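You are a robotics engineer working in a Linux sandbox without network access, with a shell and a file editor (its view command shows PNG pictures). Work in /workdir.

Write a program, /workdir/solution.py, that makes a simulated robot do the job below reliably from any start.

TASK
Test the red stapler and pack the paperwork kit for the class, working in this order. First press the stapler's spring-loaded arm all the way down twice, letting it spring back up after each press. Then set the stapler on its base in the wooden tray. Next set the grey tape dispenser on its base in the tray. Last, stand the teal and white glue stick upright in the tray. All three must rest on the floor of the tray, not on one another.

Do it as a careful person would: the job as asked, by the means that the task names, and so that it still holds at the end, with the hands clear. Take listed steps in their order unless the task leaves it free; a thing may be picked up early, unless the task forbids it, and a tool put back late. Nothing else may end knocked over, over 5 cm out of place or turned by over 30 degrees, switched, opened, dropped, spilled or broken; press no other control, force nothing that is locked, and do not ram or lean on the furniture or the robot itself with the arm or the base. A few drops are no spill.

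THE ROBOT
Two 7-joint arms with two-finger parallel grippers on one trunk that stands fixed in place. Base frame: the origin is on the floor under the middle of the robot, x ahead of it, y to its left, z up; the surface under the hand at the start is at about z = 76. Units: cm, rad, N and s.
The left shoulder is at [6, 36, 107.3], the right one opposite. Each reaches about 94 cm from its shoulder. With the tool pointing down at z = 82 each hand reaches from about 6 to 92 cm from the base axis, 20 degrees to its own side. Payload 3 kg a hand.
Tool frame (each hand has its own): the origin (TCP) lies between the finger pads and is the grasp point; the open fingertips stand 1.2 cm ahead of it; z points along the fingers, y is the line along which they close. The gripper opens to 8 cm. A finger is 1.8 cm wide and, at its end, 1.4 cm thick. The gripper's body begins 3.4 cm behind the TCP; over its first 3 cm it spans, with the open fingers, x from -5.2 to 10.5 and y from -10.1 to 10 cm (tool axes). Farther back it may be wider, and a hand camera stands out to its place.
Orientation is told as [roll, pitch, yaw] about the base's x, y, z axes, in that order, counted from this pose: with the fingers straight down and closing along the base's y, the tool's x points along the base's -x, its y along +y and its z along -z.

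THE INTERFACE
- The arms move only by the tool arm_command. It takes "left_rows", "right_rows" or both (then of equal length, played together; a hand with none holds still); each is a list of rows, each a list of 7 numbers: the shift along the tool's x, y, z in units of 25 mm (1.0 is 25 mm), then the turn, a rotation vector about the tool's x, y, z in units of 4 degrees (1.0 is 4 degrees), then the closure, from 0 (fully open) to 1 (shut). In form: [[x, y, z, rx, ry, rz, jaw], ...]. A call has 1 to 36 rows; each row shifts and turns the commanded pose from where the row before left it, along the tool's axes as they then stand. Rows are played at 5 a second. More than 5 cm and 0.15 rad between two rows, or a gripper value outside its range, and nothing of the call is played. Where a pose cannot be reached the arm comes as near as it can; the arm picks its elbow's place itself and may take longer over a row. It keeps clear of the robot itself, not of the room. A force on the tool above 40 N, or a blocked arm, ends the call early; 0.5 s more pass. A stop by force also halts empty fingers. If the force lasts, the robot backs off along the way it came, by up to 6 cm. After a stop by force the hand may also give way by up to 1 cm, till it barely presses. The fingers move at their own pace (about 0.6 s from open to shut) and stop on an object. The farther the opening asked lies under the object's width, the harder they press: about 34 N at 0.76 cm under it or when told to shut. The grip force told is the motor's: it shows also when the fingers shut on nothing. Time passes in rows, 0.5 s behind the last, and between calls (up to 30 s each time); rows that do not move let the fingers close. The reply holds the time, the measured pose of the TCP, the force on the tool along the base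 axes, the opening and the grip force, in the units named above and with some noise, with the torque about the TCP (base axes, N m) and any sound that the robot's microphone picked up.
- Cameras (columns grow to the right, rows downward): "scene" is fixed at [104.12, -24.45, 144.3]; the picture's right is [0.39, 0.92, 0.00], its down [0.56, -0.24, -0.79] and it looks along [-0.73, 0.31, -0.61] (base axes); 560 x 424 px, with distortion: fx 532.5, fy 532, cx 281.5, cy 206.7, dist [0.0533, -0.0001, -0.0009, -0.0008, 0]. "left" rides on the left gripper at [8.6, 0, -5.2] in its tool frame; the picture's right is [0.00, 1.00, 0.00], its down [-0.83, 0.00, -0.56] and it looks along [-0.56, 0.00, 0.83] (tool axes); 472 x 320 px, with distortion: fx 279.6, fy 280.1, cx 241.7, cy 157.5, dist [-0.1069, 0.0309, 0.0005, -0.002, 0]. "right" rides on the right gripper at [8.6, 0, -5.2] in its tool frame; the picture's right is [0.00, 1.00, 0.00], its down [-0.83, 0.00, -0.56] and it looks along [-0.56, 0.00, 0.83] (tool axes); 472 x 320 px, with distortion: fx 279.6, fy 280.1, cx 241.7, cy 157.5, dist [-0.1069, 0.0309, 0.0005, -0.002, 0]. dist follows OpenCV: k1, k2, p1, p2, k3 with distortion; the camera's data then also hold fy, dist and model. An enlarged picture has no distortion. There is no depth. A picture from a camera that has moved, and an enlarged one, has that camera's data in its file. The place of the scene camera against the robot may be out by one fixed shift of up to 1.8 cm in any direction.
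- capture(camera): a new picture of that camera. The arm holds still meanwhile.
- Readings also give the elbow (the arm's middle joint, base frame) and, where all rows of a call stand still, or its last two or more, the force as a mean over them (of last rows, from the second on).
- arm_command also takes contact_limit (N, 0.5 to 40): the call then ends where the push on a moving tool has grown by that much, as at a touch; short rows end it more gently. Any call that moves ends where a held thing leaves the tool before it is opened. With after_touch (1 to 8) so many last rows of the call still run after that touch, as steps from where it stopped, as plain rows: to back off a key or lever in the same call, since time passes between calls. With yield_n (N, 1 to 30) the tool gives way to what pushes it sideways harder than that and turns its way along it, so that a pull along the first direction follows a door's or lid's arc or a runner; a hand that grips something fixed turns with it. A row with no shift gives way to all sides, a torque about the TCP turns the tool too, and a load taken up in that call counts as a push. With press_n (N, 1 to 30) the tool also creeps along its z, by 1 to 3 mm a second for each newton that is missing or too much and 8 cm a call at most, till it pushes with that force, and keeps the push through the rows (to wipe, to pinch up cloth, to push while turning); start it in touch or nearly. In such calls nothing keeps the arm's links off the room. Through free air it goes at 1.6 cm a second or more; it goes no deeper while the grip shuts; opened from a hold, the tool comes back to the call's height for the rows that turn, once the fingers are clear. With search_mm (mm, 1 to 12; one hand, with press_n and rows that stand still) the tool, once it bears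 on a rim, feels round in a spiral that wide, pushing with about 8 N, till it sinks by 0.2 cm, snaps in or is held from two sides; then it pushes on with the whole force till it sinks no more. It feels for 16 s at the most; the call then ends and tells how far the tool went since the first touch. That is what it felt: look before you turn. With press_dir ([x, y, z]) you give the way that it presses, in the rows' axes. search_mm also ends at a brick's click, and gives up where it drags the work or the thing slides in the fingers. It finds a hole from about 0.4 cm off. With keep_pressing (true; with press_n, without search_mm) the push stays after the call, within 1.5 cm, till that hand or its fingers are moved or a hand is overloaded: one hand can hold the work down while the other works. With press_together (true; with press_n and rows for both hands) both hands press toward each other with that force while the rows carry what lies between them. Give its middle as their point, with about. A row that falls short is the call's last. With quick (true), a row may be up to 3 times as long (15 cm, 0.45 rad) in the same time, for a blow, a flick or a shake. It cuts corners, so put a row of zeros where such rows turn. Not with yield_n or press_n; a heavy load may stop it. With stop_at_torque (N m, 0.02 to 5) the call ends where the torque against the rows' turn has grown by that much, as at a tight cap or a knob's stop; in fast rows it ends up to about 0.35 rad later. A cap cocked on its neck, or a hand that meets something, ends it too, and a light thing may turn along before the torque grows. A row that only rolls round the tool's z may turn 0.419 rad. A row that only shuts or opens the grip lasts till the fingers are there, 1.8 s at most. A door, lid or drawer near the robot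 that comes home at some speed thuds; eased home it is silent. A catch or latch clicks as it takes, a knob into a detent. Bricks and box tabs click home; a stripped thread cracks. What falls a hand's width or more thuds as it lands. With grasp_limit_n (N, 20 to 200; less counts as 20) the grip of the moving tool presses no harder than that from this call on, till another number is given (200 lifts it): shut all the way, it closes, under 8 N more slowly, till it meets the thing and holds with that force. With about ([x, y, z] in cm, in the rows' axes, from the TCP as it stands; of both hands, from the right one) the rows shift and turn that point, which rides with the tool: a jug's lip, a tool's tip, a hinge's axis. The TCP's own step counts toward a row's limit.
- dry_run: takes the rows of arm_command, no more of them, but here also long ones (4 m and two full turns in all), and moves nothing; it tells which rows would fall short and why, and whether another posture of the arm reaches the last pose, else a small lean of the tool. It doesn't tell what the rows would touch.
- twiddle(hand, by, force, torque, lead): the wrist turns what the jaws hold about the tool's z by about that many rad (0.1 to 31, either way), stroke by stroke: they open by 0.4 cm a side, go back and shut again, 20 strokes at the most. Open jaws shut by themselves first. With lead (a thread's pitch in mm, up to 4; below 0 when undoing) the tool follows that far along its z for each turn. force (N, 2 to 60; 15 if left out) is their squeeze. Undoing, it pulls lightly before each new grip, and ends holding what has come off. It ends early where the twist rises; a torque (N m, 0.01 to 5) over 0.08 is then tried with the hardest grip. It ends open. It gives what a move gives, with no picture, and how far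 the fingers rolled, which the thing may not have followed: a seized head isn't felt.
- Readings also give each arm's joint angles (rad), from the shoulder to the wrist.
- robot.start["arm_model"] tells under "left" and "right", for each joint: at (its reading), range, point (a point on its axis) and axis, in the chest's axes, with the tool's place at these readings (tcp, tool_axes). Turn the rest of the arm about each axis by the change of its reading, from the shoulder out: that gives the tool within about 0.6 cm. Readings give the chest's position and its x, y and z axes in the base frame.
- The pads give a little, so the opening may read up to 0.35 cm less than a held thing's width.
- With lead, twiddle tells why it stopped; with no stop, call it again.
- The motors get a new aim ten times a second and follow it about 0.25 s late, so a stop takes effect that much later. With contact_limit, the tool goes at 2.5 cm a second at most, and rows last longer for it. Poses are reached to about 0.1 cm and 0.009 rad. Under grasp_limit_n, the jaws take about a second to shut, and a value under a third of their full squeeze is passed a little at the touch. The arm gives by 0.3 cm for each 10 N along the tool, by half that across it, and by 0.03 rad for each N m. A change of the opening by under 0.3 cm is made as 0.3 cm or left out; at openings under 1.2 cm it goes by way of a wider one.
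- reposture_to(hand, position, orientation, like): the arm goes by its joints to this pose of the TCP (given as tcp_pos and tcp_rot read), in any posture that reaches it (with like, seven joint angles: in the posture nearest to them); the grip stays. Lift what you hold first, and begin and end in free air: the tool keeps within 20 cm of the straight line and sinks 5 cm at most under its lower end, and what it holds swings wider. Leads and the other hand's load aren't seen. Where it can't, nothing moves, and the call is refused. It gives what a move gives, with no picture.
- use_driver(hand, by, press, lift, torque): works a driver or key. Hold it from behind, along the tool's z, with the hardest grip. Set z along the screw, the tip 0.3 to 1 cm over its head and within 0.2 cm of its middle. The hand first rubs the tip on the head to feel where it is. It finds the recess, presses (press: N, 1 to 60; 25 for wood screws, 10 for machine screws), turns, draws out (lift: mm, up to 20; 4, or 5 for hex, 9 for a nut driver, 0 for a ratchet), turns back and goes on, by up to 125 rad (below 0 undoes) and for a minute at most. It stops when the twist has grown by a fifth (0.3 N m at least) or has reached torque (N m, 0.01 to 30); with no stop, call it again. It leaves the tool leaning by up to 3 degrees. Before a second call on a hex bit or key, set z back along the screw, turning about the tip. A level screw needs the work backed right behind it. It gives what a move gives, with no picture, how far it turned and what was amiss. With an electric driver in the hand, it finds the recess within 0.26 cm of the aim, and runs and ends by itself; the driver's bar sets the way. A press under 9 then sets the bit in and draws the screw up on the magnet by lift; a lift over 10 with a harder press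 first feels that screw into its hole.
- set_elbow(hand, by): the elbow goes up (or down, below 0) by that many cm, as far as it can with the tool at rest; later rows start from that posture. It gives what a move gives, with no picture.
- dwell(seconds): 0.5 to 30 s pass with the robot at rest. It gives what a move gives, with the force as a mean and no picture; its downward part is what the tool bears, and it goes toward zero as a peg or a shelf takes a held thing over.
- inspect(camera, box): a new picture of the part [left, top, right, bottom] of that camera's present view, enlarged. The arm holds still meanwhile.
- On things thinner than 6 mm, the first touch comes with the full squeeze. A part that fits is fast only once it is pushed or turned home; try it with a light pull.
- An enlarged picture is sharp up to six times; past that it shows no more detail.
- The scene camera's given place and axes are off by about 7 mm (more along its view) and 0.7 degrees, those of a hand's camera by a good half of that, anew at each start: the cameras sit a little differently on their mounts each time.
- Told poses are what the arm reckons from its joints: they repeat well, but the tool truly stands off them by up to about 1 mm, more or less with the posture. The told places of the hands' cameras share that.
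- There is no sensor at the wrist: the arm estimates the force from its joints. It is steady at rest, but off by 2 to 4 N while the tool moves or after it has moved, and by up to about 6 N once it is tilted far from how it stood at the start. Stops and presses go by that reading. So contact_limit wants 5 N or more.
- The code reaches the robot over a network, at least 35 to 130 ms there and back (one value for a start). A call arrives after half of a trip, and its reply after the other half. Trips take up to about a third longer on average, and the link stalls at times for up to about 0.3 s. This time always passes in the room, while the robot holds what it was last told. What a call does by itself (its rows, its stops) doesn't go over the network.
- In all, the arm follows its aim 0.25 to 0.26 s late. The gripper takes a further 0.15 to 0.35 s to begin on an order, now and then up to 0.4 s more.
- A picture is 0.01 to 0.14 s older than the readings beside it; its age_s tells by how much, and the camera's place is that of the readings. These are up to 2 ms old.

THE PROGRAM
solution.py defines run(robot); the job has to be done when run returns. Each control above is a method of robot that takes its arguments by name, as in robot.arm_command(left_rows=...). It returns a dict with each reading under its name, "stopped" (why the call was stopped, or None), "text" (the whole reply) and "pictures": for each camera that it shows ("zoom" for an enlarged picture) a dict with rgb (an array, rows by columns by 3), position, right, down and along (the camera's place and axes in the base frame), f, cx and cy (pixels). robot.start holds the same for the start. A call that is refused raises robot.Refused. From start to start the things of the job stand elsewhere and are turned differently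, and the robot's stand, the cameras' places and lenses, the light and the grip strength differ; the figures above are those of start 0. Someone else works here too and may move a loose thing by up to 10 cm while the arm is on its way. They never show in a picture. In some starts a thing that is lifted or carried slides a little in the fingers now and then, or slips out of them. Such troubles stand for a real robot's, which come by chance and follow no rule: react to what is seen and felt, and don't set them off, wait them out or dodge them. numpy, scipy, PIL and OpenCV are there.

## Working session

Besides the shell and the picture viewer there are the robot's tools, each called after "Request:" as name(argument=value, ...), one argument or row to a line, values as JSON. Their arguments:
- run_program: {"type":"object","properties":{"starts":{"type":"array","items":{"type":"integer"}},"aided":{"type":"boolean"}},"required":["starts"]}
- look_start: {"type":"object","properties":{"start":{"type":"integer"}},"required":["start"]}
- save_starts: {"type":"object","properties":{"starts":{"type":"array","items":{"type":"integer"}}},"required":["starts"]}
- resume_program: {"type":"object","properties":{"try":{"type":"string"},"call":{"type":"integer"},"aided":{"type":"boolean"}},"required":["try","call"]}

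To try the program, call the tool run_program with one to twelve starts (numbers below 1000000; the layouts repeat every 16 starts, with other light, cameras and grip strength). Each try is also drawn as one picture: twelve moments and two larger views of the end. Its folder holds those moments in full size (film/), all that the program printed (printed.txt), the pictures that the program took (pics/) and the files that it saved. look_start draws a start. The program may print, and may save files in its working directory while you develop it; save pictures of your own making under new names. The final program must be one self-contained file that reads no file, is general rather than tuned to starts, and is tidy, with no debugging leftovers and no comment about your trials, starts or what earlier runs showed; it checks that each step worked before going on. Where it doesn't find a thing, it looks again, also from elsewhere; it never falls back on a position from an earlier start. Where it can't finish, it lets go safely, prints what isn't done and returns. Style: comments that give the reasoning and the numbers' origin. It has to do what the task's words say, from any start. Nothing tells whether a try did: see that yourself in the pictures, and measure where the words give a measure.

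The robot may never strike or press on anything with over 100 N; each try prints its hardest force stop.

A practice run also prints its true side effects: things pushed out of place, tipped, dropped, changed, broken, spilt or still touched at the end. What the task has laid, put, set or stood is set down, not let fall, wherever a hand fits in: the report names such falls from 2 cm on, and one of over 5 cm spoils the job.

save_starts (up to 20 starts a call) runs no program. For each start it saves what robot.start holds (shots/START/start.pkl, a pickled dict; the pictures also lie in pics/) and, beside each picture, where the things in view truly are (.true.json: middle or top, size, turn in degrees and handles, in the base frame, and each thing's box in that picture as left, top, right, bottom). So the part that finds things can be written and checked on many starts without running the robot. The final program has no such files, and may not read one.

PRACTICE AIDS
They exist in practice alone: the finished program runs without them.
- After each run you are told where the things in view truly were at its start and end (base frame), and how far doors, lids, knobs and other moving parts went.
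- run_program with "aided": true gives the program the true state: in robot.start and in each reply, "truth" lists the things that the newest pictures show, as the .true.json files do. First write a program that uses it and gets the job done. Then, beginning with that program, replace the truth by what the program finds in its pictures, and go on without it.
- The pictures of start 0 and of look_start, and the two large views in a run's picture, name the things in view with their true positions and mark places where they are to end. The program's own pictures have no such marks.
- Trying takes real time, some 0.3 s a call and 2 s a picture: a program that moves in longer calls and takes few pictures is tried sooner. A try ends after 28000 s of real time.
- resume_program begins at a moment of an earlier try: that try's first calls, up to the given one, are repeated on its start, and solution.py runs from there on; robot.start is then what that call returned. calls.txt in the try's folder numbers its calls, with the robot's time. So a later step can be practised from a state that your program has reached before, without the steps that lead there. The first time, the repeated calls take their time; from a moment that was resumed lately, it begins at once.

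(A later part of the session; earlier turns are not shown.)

```bash
cd /workdir && ls . dev src runs && wc -l src/* dev/*.py
```

```text
.:
dev
pics
runs
shots
solution.py
src
start0
summ.py

dev:
geo.py
joint.py
lib0.py
load.py
mont.py
mounts.pkl
proto.py
shape.py
shapes0.py
t1.py
t2.py
t3.py
t4.py
truemounts.pkl

runs:
002_start1
003_start1
004_start4
005_start0
005_start1
005_start2
005_start3
005_start5
005_start6
006_start10
006_start11
006_start12
006_start15
006_start16
006_start17
006_start19
006_start20
006_start7
006_start9

src:
a_head.py
b_view.py
c_fit.py
   23 src/a_head.py
  157 src/b_view.py
   96 src/c_fit.py
   36 dev/geo.py
   55 dev/joint.py
   75 dev/lib0.py
    7 dev/load.py
   13 dev/mont.py
   67 dev/proto.py
   62 dev/shape.py
   30 dev/shapes0.py
   11 dev/t1.py
    8 dev/t2.py
   15 dev/t3.py
   36 dev/t4.py
  691 total
```

```bash
cd /workdir && cat src/a_head.py src/b_view.py src/c_fit.py
```

```text
import itertools
import math
from collections import namedtuple

import cv2
import numpy as np
from scipy.optimize import least_squares
from scipy.spatial.transform import Rotation

TABLE = 76.0
UP = np.array([0.0, 0.0, 1.0])
TOOL_DOWN = np.diag([-1.0, 1.0, -1.0])

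def turn(vector):
    return cv2.Rodrigues(np.asarray(vector, float))[0]

def box(xs, ys, zs):
    return np.array(list(itertools.product(xs, ys, zs)), float)

def finger(width, side):
    tip = box((-0.9, 0.9), (width / 2, width / 2 + 1.4), (1.2,))
    root = box((-1.1, 1.1), (width / 2, width / 2 + 2.8), (-3.4,))
    return np.vstack([tip, root]) * [1, side, 1]
COLOURS = {"red": (3, 14, 0.75), "tape": (82, 16, 0.3), "wood": (50, 15, 0.42), "teal": (182, 16, 0.6)}


class View:
    """A picture freed of its lens distortion, with the place of its camera."""

    def __init__(self, picture, hand=None, tool=None, width=None):
        self.hand, self.tool, self.width = hand, tool and Pose(*tool), width
        rgb = np.ascontiguousarray(picture["rgb"])
        lens = np.array([[picture["f"], 0, picture["cx"]],
                         [0, picture.get("fy", picture["f"]), picture["cy"]], [0, 0, 1]])
        margin = 16
        self.lens = lens + [[0, 0, margin], [0, 0, margin], [0, 0, 0]]
        self.size = (rgb.shape[1] + 2 * margin, rgb.shape[0] + 2 * margin)
        u, v = cv2.initUndistortRectifyMap(lens, np.array(picture.get("dist", [0.0] * 5), float), None, self.lens, self.size, cv2.CV_32FC1)
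        self.rgb = cv2.remap(rgb, u, v, cv2.INTER_LINEAR, borderMode=cv2.BORDER_REPLICATE).astype(np.float32)
        self.inside = ((u >= 0) & (u <= rgb.shape[1] - 1) & (v >= 0) & (v <= rgb.shape[0] - 1)).astype(np.uint8)
        axes = np.array([picture[k] for k in ("right", "down", "along")], float).T
        self.told = np.array(picture["position"], float), Rotation.from_matrix(axes).as_matrix()
        self.maps = {}
        self.remount(np.zeros(6))

    def camera(self, mount):
        position, axes = self.told
        return position + axes @ mount[:3], axes @ turn(mount[3:])

    def remount(self, mount):
        self.position, self.axes = self.camera(mount)
        self.valid = self.inside.copy()
        if self.tool is not None:
            for side in (-1, 1):
                self.hide(self.tool[0] + finger(self.width, side) @ self.tool[1].T, 8 if mount.any() else 25)

    def colour(self, name):
        if not self.maps:
            level = np.log(cv2.GaussianBlur(self.rgb, (0, 0), 0.8) + 8)
            chroma = level[..., :2] - level[..., 1:]
            usable = (self.rgb.max(2) < 245) & (self.rgb.min(2) > 25) & (self.valid > 0)
            samples, cast = chroma[usable][::9], np.zeros(2)
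            for radius in (0.2, 0.14, 0.1, 0.08):
                near = samples[np.linalg.norm(samples - cast, axis=1) < radius]
                if len(near) > 100:
                    cast = np.median(near, axis=0)
            a, b = np.moveaxis(chroma - cast, 2, 0)
            strength, hue = np.hypot(a, b), np.degrees(np.arctan2(b, a))
            for key, (centre, width, full) in COLOURS.items():
                gate = np.clip((width - abs((hue - centre + 180) % 360 - 180)) / 8 + 0.5, 0, 1)
                self.maps[key] = (gate * np.clip(1.4 * strength / full - 0.4, 0, 1)).astype(np.float32)
        return self.maps[name]

    def hide(self, points, margin=4):
        hull = cv2.convexHull(self.project(points).astype(np.float32)).round().astype(np.int32)
        cv2.fillPoly(self.valid, [hull], 0)
        cv2.polylines(self.valid, [hull], True, 0, 2 * margin)

    def project(self, points, camera=None):
        position, axes = camera or (self.position, self.axes)
        q = (points - position) @ axes @ self.lens.T
        return q[..., :2] / np.maximum(q[..., 2:], 0.3)

    def on_plane(self, pixels, z, camera=None):
        position, axes = camera or (self.position, self.axes)
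        rays = np.c_[pixels, np.ones(len(pixels))] @ np.linalg.inv(self.lens).T @ axes.T
        return position + rays * ((z - position[2]) / rays[:, 2:])

    def from_above(self, image, z, corner, shape, cell):
        """The picture laid on the level plane z: columns run along x from `corner`, rows along y."""
        plane = np.array([[cell, 0, corner[0]], [0, cell, corner[1]], [0, 0, z]]) - np.outer(self.position, [0, 0, 1])
        warp = self.lens @ self.axes.T @ plane
        flags = cv2.INTER_LINEAR | cv2.WARP_INVERSE_MAP
        seen = cv2.warpPerspective(self.valid.astype(np.float32), warp, shape, flags=flags) > 0.99
        seen &= warp[2, 0] * np.arange(shape[0]) + warp[2, 1] * np.arange(shape[1])[:, None] + warp[2, 2] > 1
        return cv2.warpPerspective(image, warp, shape, flags=flags), seen


def table_matches(views):
    """Patches of the table top that two views both show: (view, pixel, other view, pixel)."""
    corner, cell, shape, half, reach = np.array([35.0, -55.0]), 0.15, (470, 730), 10, 14
    flat = []
    for view in views:
        grey, seen = view.from_above(np.log(view.rgb.mean(2) + 12), TABLE, corner, shape, cell)
        detail = cv2.GaussianBlur(grey, (0, 0), 1.0) - cv2.GaussianBlur(grey, (0, 0), 4.0)
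        seen = cv2.erode(seen.astype(np.uint8), np.ones((2 * half + 9,) * 2, np.uint8), borderValue=0)
        seen[:half + reach] = seen[-half - reach:] = seen[:, :half + reach] = seen[:, -half - reach:] = 0
        flat.append((detail, seen))
    matches = []
    for i, j in itertools.combinations(range(len(views)), 2):
        (a, seen_a), (b, seen_b) = flat[i], flat[j]
        corners = cv2.goodFeaturesToTrack(a, 150, 0.001, 9, mask=seen_a & seen_b, blockSize=9)
        pairs = []
        for x, y in ([] if corners is None else corners[:, 0].astype(int)):
            far = half + reach
            score = cv2.matchTemplate(b[y - far:y + far + 1, x - far:x + far + 1],
                                      a[y - half:y + half + 1, x - half:x + half + 1], cv2.TM_CCOEFF_NORMED)
            _, best, _, (u, v) = cv2.minMaxLoc(score)
            if best > 0.7 and 0 < u < 2 * reach and 0 < v < 2 * reach:
                du, dv = vertex(*score[v, u - 1:u + 2]), vertex(*score[v - 1:v + 2, u])
                pairs.append([[x, y], [x + u - reach + du, y + v - reach + dv]])
        if pairs:
            points = np.dstack([corner + cell * np.array(pairs), np.full((len(pairs), 2), TABLE)])
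            matches.append((views[i], views[i].project(points[:, 0]), views[j], views[j].project(points[:, 1])))
    return matches


def vertex(before, peak, after):
    """Where the parabola through three samples has its top, in samples from the middle one."""
    return np.clip(0.5 * (after - before) / np.maximum(2 * peak - before - after, 1e-9), -0.5, 0.5)


PAD_CORNER = np.array([0.9, 1.03, -0.42])


def pad_corners(views):
    """Where one hand's camera shows the corner between each dark pad and its white finger: (point, pixel)."""
    view, cell = views[0], 0.03
    level = np.mean([np.log(v.rgb.mean(2) + 8) for v in views], axis=0).astype(np.float32)
    out, down = np.meshgrid(np.arange(-50, 51) * cell, np.arange(-50, 51) * cell)
    slant = (down + out) / math.sqrt(2)
    kernel = (np.sign(out) * (abs(out) < 0.2) * (down < -0.1) * (down > -1.35)
              + np.sign(slant.round(6)) * (abs(slant) < 0.2) * (down - out > 0.15) * (down - out < 1.5))
    out, down = np.meshgrid(np.arange(-90, 91) * cell, np.arange(-90, 91) * cell)
    found = []
    for side in (-1, 1):
        corner = (PAD_CORNER + [0, view.width / 2, 0]) * [1, side, 1]
        face = apply(view.tool, corner + np.dstack([0 * out, side * out, -down]))
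        pixels = view.project(face)
        flat = sample(level, np.clip(pixels, 0, np.array(view.size) - 1))
        score = cv2.matchTemplate(flat, (kernel - kernel.mean()).astype(np.float32), cv2.TM_CCORR) / (kernel > 0).sum()
        _, best, _, (u, v) = cv2.minMaxLoc(score)
        if best > 0.1:
            found.append((apply(view.tool, corner), pixels[v + 50, u + 50], best))
    return found


def calibrate(views):
    matches = table_matches(views)
    own = {hand: [view for view in views if view.hand == hand] for hand in ("left", "right")}
    corners = [(own[hand][0], *corner) for hand in own for corner in pad_corners(own[hand])]
    spread = np.tile([0.3] * 3 + [0.006] * 3, 2)

    def mounts(x):
        return dict(zip(own, (x * spread).reshape(2, 6)))

    def gaps(x):
        mount = mounts(x)
        table = [a.on_plane(pa, TABLE, a.camera(mount[a.hand])) - b.on_plane(pb, TABLE, b.camera(mount[b.hand]))
                 for a, pa, b, pb in matches]
        pads = [(view.project(point, view.camera(mount[view.hand])) - pixel) * 0.03 for view, point, pixel, _ in corners]
        return np.vstack([gap[:, :2] for gap in table] + pads + [np.zeros((0, 2))])

    x = np.zeros(12)
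    noise = np.full((len(gaps(x)), 1), 0.3)
    noise[len(noise) - len(corners):] = 0.025
    for scale in (1.0, 0.6, 0.4, 0.25, 0.15, 0.1, 0.1, 0.1):
        weight = 1 / (1 + (gaps(x) ** 2).sum(1, keepdims=True) / scale ** 2) / noise
        x = least_squares(lambda y: np.r_[(gaps(y) * weight).ravel(), y], x, max_nfev=3).x
    return mounts(x), gaps(x), corners
Pose = namedtuple("Pose", "p R")


def apply(pose, points):
    return pose.p + np.asarray(points, float) @ pose.R.T


def hull(view, points):
    """The corners of a convex part's outline in a view, as 3-D points in order."""
    return points[cv2.convexHull(view.project(points).astype(np.float32), returnPoints=False)[:, 0]]


def silhouette(view, thing, pose):
    """The pixels in which the thing's telltale colour should show: its parts painted from far to near."""
    mask = np.zeros(view.valid.shape, np.uint8)
    parts = [(apply(pose, part), 1) for part in thing.coloured] + [(apply(pose, part), 0) for part in thing.plain]
    for points, value in sorted(parts, key=lambda part: -np.linalg.norm(part[0].mean(0) - view.position)):
        corners = np.clip(view.project(hull(view, points)), -5000, 5000)
        cv2.fillConvexPoly(mask, (corners * 16).round().astype(np.int32), value, cv2.LINE_8, 4)
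    return mask


def sample(image, pixels):
    pixels = pixels.astype(np.float32)
    return cv2.remap(image, pixels[..., 0], pixels[..., 1], cv2.INTER_LINEAR)


def outline(view, thing, pose):
    """Points every 4 mm along the coloured outline, and the outward normal of each in the picture."""
    points, normals = [], []
    for part in thing.coloured:
        corners = hull(view, apply(pose, part))
        sides = np.roll(corners, -1, 0) - corners
        pixels = view.project(corners)
        step = np.roll(pixels, -1, 0) - pixels
        length = np.linalg.norm(step, axis=1) + 1e-9
        ends = np.cumsum(length)
        at = (np.arange(thing.samples) + 0.5) * ends[-1] / thing.samples
        k = np.searchsorted(ends, at)
        points.append(corners[k] + sides[k] * (1 - (ends[k] - at) / length[k])[:, None])
        normals.append(np.c_[step[k, 1], -step[k, 0]] / length[k, None])
    points, normals = np.vstack(points), np.vstack(normals)
    across = view.project(points)[:, None] + normals[:, None] * np.array([-2.0, 2.0])[:, None]
    shown = sample(silhouette(view, thing, pose), across)
    keep = (shown[:, 0] > 0) & (shown[:, 1] == 0) & (sample(view.valid, across).min(1) > 0)
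    return points[keep], normals[keep]


def edges(view, thing, pose, reach):
    """For each outline point, where within `reach` cm along its normal the colour ends, and how sharply."""
    points, normals = outline(view, thing, pose)
    if not len(points):
        return None
    depth = np.maximum((points - view.position) @ view.axes[:, 2], 1.0)
    step = np.maximum(reach * view.lens[0, 0] / depth / 8, 0.6)
    pixels = view.project(points)
    line = pixels[:, None] + (normals * step[:, None])[:, None] * np.arange(-12, 13)[:, None]
    value, valid = sample(view.colour(thing.colour), line), sample(view.valid, line)
    kernel = np.array([0.2, 0.4, 0.4, 0.0, -0.4, -0.4, -0.2])
    windows = np.lib.stride_tricks.sliding_window_view
    drop = windows(value, 7, axis=1) @ kernel * windows(valid, 7, axis=1).min(2)
    k = 1 + np.argmax(drop[:, 1:-1] * (1 - 0.4 * np.linspace(-1, 1, 17) ** 2), axis=1)
    rows = np.arange(len(k))
    offset = (k - 9 + vertex(drop[rows, k - 1], drop[rows, k], drop[rows, k + 1])) * step
    strength = np.clip((drop[rows, k] - 0.15) / 0.4, 0, 1)
    return points, normals, offset, strength, depth


def fit(views, thing, pose, freedom, reaches=(1.5, 1.5, 0.8, 0.8, 0.4, 0.4)):
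    """The pose, near the given one, whose outline lies on the colour's edges in all the views."""
    freedom, moved = np.asarray(freedom, float), np.zeros(6)
    for reach in reaches:
        rows, gaps, weights, scales = [], [], [], []
        for view in views:
            found = edges(view, thing, pose, reach)
            if found is None:
                continue
            points, normals, offset, strength, depth = found
            per_cm = view.lens[0, 0] / depth
            lean = ((view.project(points) - view.lens[:2, 2]) / view.lens[0, 0] * normals).sum(1)
            pull = np.c_[normals, -lean] @ view.axes.T
            rows.append(np.c_[pull, np.cross(points - pose.p, pull)] * freedom)
            gaps.append(offset / per_cm)
            noise = np.hypot(0.1, 1.5 / per_cm)
            weights.append(strength / (3 * noise) ** 2)
            scales.append(np.maximum(noise, reach / 4))
        if not rows:
            break
        rows, gaps, weights, scales = np.vstack(rows), *map(np.concatenate, (gaps, weights, scales))
        x = np.zeros(6)
        for soften in (3.0, 1.5, 1.0):
            w = weights / (1 + ((gaps - rows @ x) / (scales * soften)) ** 2) ** 2
            x = np.linalg.solve(rows.T @ (rows * w[:, None]) + np.eye(6), rows.T @ (gaps * w) - moved)
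        moved += x
        pose = Pose(pose.p + (x * freedom)[:3], turn((x * freedom)[3:]) @ pose.R)
    return pose
```

```bash
cd /workdir && cat dev/lib0.py dev/proto.py dev/load.py
```

```text
import math, pickle
import numpy as np
from scipy.spatial.transform import Rotation as Rot
import builtins
LOG=open('trace.txt','w')
def print(*a): builtins.print(*a,file=LOG,flush=True)
R0=np.diag([-1.,1.,-1.])
CAM_P=np.array([8.6,0,-5.2]); CAM_A=np.array([-0.5646,0,0.8253])
def Rz(a): return Rot.from_euler('z',a).as_matrix()
def Ry(a): return Rot.from_euler('y',a).as_matrix()
def tool(yaw,pitch=0.): return Rz(yaw)@Ry(pitch)@R0
def wrap(a,p=2*math.pi): return (a+p/2)%p-p/2
class B:
    def __init__(s,robot):
        s.r=robot; s.last=robot.start; s.jaw={'left':0.,'right':0.}; s.truth={}; s.log=[]; s.held=None; s.rel=None; s.n=0; s.note(robot.start); s.cmd={h:s.pose(h) for h in s.jaw}
    def note(s,rep):
        if 'left_tcp_pos' in rep or 'right_tcp_pos' in rep: s.last={**s.last,**rep}
        t=rep.get('truth')
        if t:
            if isinstance(t,dict): t=t.get('things',t)
            for x in t:
                o=s.truth.get(x['name']); s.truth[x['name']]=x
                if x['name'] in('stapler','tape dispenser','glue stick','wooden project tray') and o:
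                    if s.held and s.held[1]==x['name']:
                        p,R=s.pose(s.held[0]); rel=R.T@(np.array(x['centre'])-p)
                        if s.rel is None or np.abs(rel-s.rel[0]).max()>.22 or abs(x['tilt']-s.rel[1])>1:
                            print(' held',s.n,s.last['time'],x['name'],np.round(rel,2),'tilt',x['tilt'],'z',x['foot_top_z'],'w',s.last[s.held[0]+'_width'],s.last[s.held[0]+'_finger_force']); s.rel=(rel,x['tilt'])
                    elif np.abs(np.array(x['centre'])-o['centre']).max()>.35: print(' MOVED',s.n,s.last['time'],x['name'],o['centre'],o['yaw'],'->',x['centre'],x['yaw'],x['tilt'],'hands',s.last['left_tcp_pos'],s.last['right_tcp_pos'])
        s.n+=1
        for l in rep['text'].split('\n'):
            if l.startswith(('heard','left hand','right hand')) or (l.startswith('stopped') and 'as was asked' not in l): print('  TEXT',s.n-1,l[:200])
        return rep
    def pose(s,h):
        return np.array(s.last[h+'_tcp_pos']),Rot.from_euler('xyz',s.last[h+'_tcp_rot']).as_matrix()@R0
    def rows(s,h,p,R,jaw=None,step=3.,astep=.12):
        p0,Ra=s.cmd[h]; p=np.array(p,float)
        rv=Rot.from_matrix(Ra.T@R).as_rotvec()
        if abs(rv[2])>2 and abs(Ra[2,2])>.99 and abs(R[2,2])>.99:
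            az=math.atan2(p[1]-(36 if h=='left' else -36),p[0]-6)+(-.78 if h=='left' else .78)
            y0=math.atan2(-Ra[1,0],-Ra[0,0]); y1=math.atan2(-R[1,0],-R[0,0]); rv=np.array([0,0,-(wrap(y1-az)-wrap(y0-az))])
        n=max(1,math.ceil(max(np.linalg.norm(p-p0)/step,np.linalg.norm(rv)/astep)))
        if jaw is None: jaw=s.jaw[h]
        s.jaw[h]=jaw
        out=[];Rc=Ra
        for i in range(n):
            out.append([*(Rc.T@(p-p0)/n/2.5),*(rv/n/math.radians(4)),jaw]); Rc=Rc@Rot.from_rotvec(rv/n).as_matrix()
        return [[float(x) for x in r] for r in out]
    def move(s,h,p,R,jaw=None,step=3.,astep=.12,**kw):
        rows=s.rows(h,p,R,jaw,step,astep)
        for i in range(0,len(rows),36):
            rep=s.note(s.r.arm_command(**{h+'_rows':rows[i:i+36]},**kw))
            if rep['stopped']: break
        q,Q=s.pose(h)
        e=np.linalg.norm(q-p)
        s.cmd[h]=(q,Q) if rep['stopped'] or e>1 else (np.array(p,float),R)
        if e>0.5 and not rep['stopped']: print('short',h,np.round(p,1),q)
        return rep
    def view(s,h,target,dist,yaw,pitch=0.):
        R=tool(yaw,pitch); p=np.array(target)-R@(CAM_P+dist*CAM_A)
        return s.move(h,p,R)
    def snap(s,h,tag='',box=None):
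        rep=s.note(s.r.capture(camera=h) if box is None else s.r.inspect(camera=h,box=box))
        pic=rep['pictures'][h if box is None else 'zoom']
        s.log.append(dict(tag=tag,hand=h,pic=pic,truth=dict(s.truth),pose=s.pose(h) if h!='scene' else None))
        return rep
    def save(s): pickle.dump(s.log,open('log.pkl','wb'))
    def both(s,tg):
        rows={h:s.rows(h,*tg[h],step=4,astep=.13) for h in tg}; n=max(map(len,rows.values()))
        for h in rows: rows[h]+=[[0.]*6+[s.jaw[h]]]*(n-len(rows[h]))
        rep=s.note(s.r.arm_command(**{h+'_rows':rows[h] for h in rows}))
        for h in tg:
            q,Q=s.pose(h); e=np.linalg.norm(q-tg[h][0])
            s.cmd[h]=(q,Q) if e>1 else (np.array(tg[h][0],float),tg[h][1])
            if e>.5: print('short',h,tg[h][0],q)
            print(h,rep[h+'_joint angles'])
def fr(t):
    a=math.radians(t['yaw']); return np.array(t['centre'][:2]),a,np.array([math.cos(a),math.sin(a)])
def best(h,p,a):
    az=math.atan2(p[1]-(36 if h=='left' else -36),p[0]-6)+(-.6 if h=='left' else .6)
    return az+wrap(a-az,math.pi)
def aim(b,h,name,u,z):
    for _ in range(3):
        c,a,d=fr(b.truth[name]); yaw=best(h,c,a) if name!='glue stick' else best(h,c,0); R=tool(yaw)
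        b.move(h,[*(c-4*np.array([math.cos(yaw),math.sin(yaw)])),z],R,jaw=0); b.snap(h,'hover_'+name)
        if np.linalg.norm(fr(b.truth[name])[0]-c)<.5: break
    return c+u*d,yaw,R
def run(robot):
    b=B(robot); T=b.truth; h='left'
    for k,(yaw,pitch,x,dy,z) in enumerate([(0,.4,57,0,112),(-1.2,0,60,14,108),(1.2,0,60,-14,108)]):
        b.both({hh:(np.array([x,sg*20+dy,z]),tool(yaw,pitch)) for hh,sg in(('left',1),('right',-1))})
        for hh in('left','right'): b.snap(hh,f'sv{k}')
    b.both({hh:(np.array([50,sg*30,104]),tool(0)) for hh,sg in(('left',1),('right',-1))})
    p,yaw,R=aim(b,h,'stapler',-4.5,92)
    b.move(h,[*p,85],R,jaw=1)
    for i in range(2):
        b.move(h,[*p,83.4],R); b.snap(h,'prepress'); f0=b.last['left_wrist_force']
        rep=b.note(robot.arm_command(left_rows=[[0,0,0,0,0,0,1]]*10,press_n=16)); print('press',f0,b.pose(h)[0],rep['left_wrist_force'],T['stapler arm']['now'],rep['time'],rep['text'].split('elbow')[-1][:400].replace('\n','|')); b.snap(h,'pressed')
        b.cmd[h]=b.pose(h); b.move(h,[*p,85],R); print('up',b.pose(h)[0]); b.cmd[h]=b.pose(h)
        b.move(h,[*p,85],R)
    b.move(h,[*p,92],R)
    for h,name,u,zg,slot in [('left','stapler',0,80,(-2.5,4.7)),('right','tape dispenser',1.2,80.1,(-2.5,-3.7)),(None,'glue stick',0,83.3,(8.3,1))]:
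      for att in range(2):
        if h is None: h='left' if T[name]['centre'][1]>0 else 'right'
        if np.hypot(T[name]['centre'][0]-6,abs(T[name]['centre'][1])-36)>84: break
        if T[name]['tilt']>20: print('TIPPED',name); break
        b.move(h,[*b.pose(h)[0][:2],96],b.cmd[h][1])
        p,yaw,R=aim(b,h,name,u,92 if zg<82 else 96)
        for _ in range(2):
            c0=fr(T[name])[0]
            b.move(h,[*p,zg+6],R); b.snap(h,'near_'+name)
            if np.linalg.norm(fr(T[name])[0]-c0)<.3: b.move(h,[*p,zg],R,contact_limit=10); b.snap(h,'at_'+name)
            if np.linalg.norm(fr(T[name])[0]-c0)<.3: break
            b.move(h,[*p,95],R); p,yaw,R=aim(b,h,name,u,92 if zg<82 else 96)
        b.move(h,[*p,zg],R,jaw=1); b.held=(h,name); b.rel=None
        b.move(h,[*p,zg],R)
        rep=b.move(h,[*p,zg+2],R,step=1)
        if not rep['stopped']: rep=b.move(h,[*p,zg+4],R,step=1)
        b.snap(h,'held_'+name)
        c,a,d=fr(T['wooden project tray']); n=np.array([-d[1],d[0]])
        if n[1]<0: n=-n
        if d@(np.array(T['glue stick']['centre'][:2])-c)<0 and name=='stapler': b.sg=-1
        elif name=='stapler': b.sg=1
        q=c+b.sg*slot[0]*d+slot[1]*n
        y2=best(h,q,a) if name!='glue stick' else yaw
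        if name!='glue stick': q=q+Rz(y2-yaw)[:2,:2]@(p-fr(T[name])[0])
        if name=='glue stick' and not rep['stopped']: rep=b.move(h,[*p,zg+8],R,step=1)
        z=b.cmd[h][0][2]
        for k in range(1,7):
            if rep['stopped']: break
            rep=b.move(h,[*(p+(q-p)*k/6),z],tool(yaw+(y2-yaw)*k/6),step=2,astep=.1)
        if rep['stopped']:
            b.note(robot.dwell(seconds=1)); b.held=None
            print('LOST',name,T[name]); b.move(h,b.cmd[h][0],b.cmd[h][1],jaw=0); b.snap(h,'lost_'+name); b.snap('scene','lost'); continue
        b.snap(h,'over_'+name)
        R=tool(y2)
        b.move(h,[*q,zg-.5],R,contact_limit=7,step=.3); print('set',name,round(b.pose(h)[0][2]-zg,2),T[name]['foot_top_z'],T[name]['tilt'])
        b.held=None
        b.move(h,b.cmd[h][0],R,jaw=1-(b.last[h+'_width']+1.2)/8); b.move(h,[*q,94],R)
        b.move(h,[*(q-4*np.array([math.cos(y2),math.sin(y2)])),96],R,jaw=0); b.snap(h,'placed_'+name)
        break
      b.move(h,[50,30 if h=='left' else -30,102],tool(0))
    b.save()
import sys,pickle,glob,time
sys.path.insert(0,'dev')
def src(*names):
    g={}
    for n in sorted(glob.glob('src/*.py')):
        if n.split('/')[-1][0] in names: exec(compile(open(n).read(),n,'exec'),g)
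    return g
```

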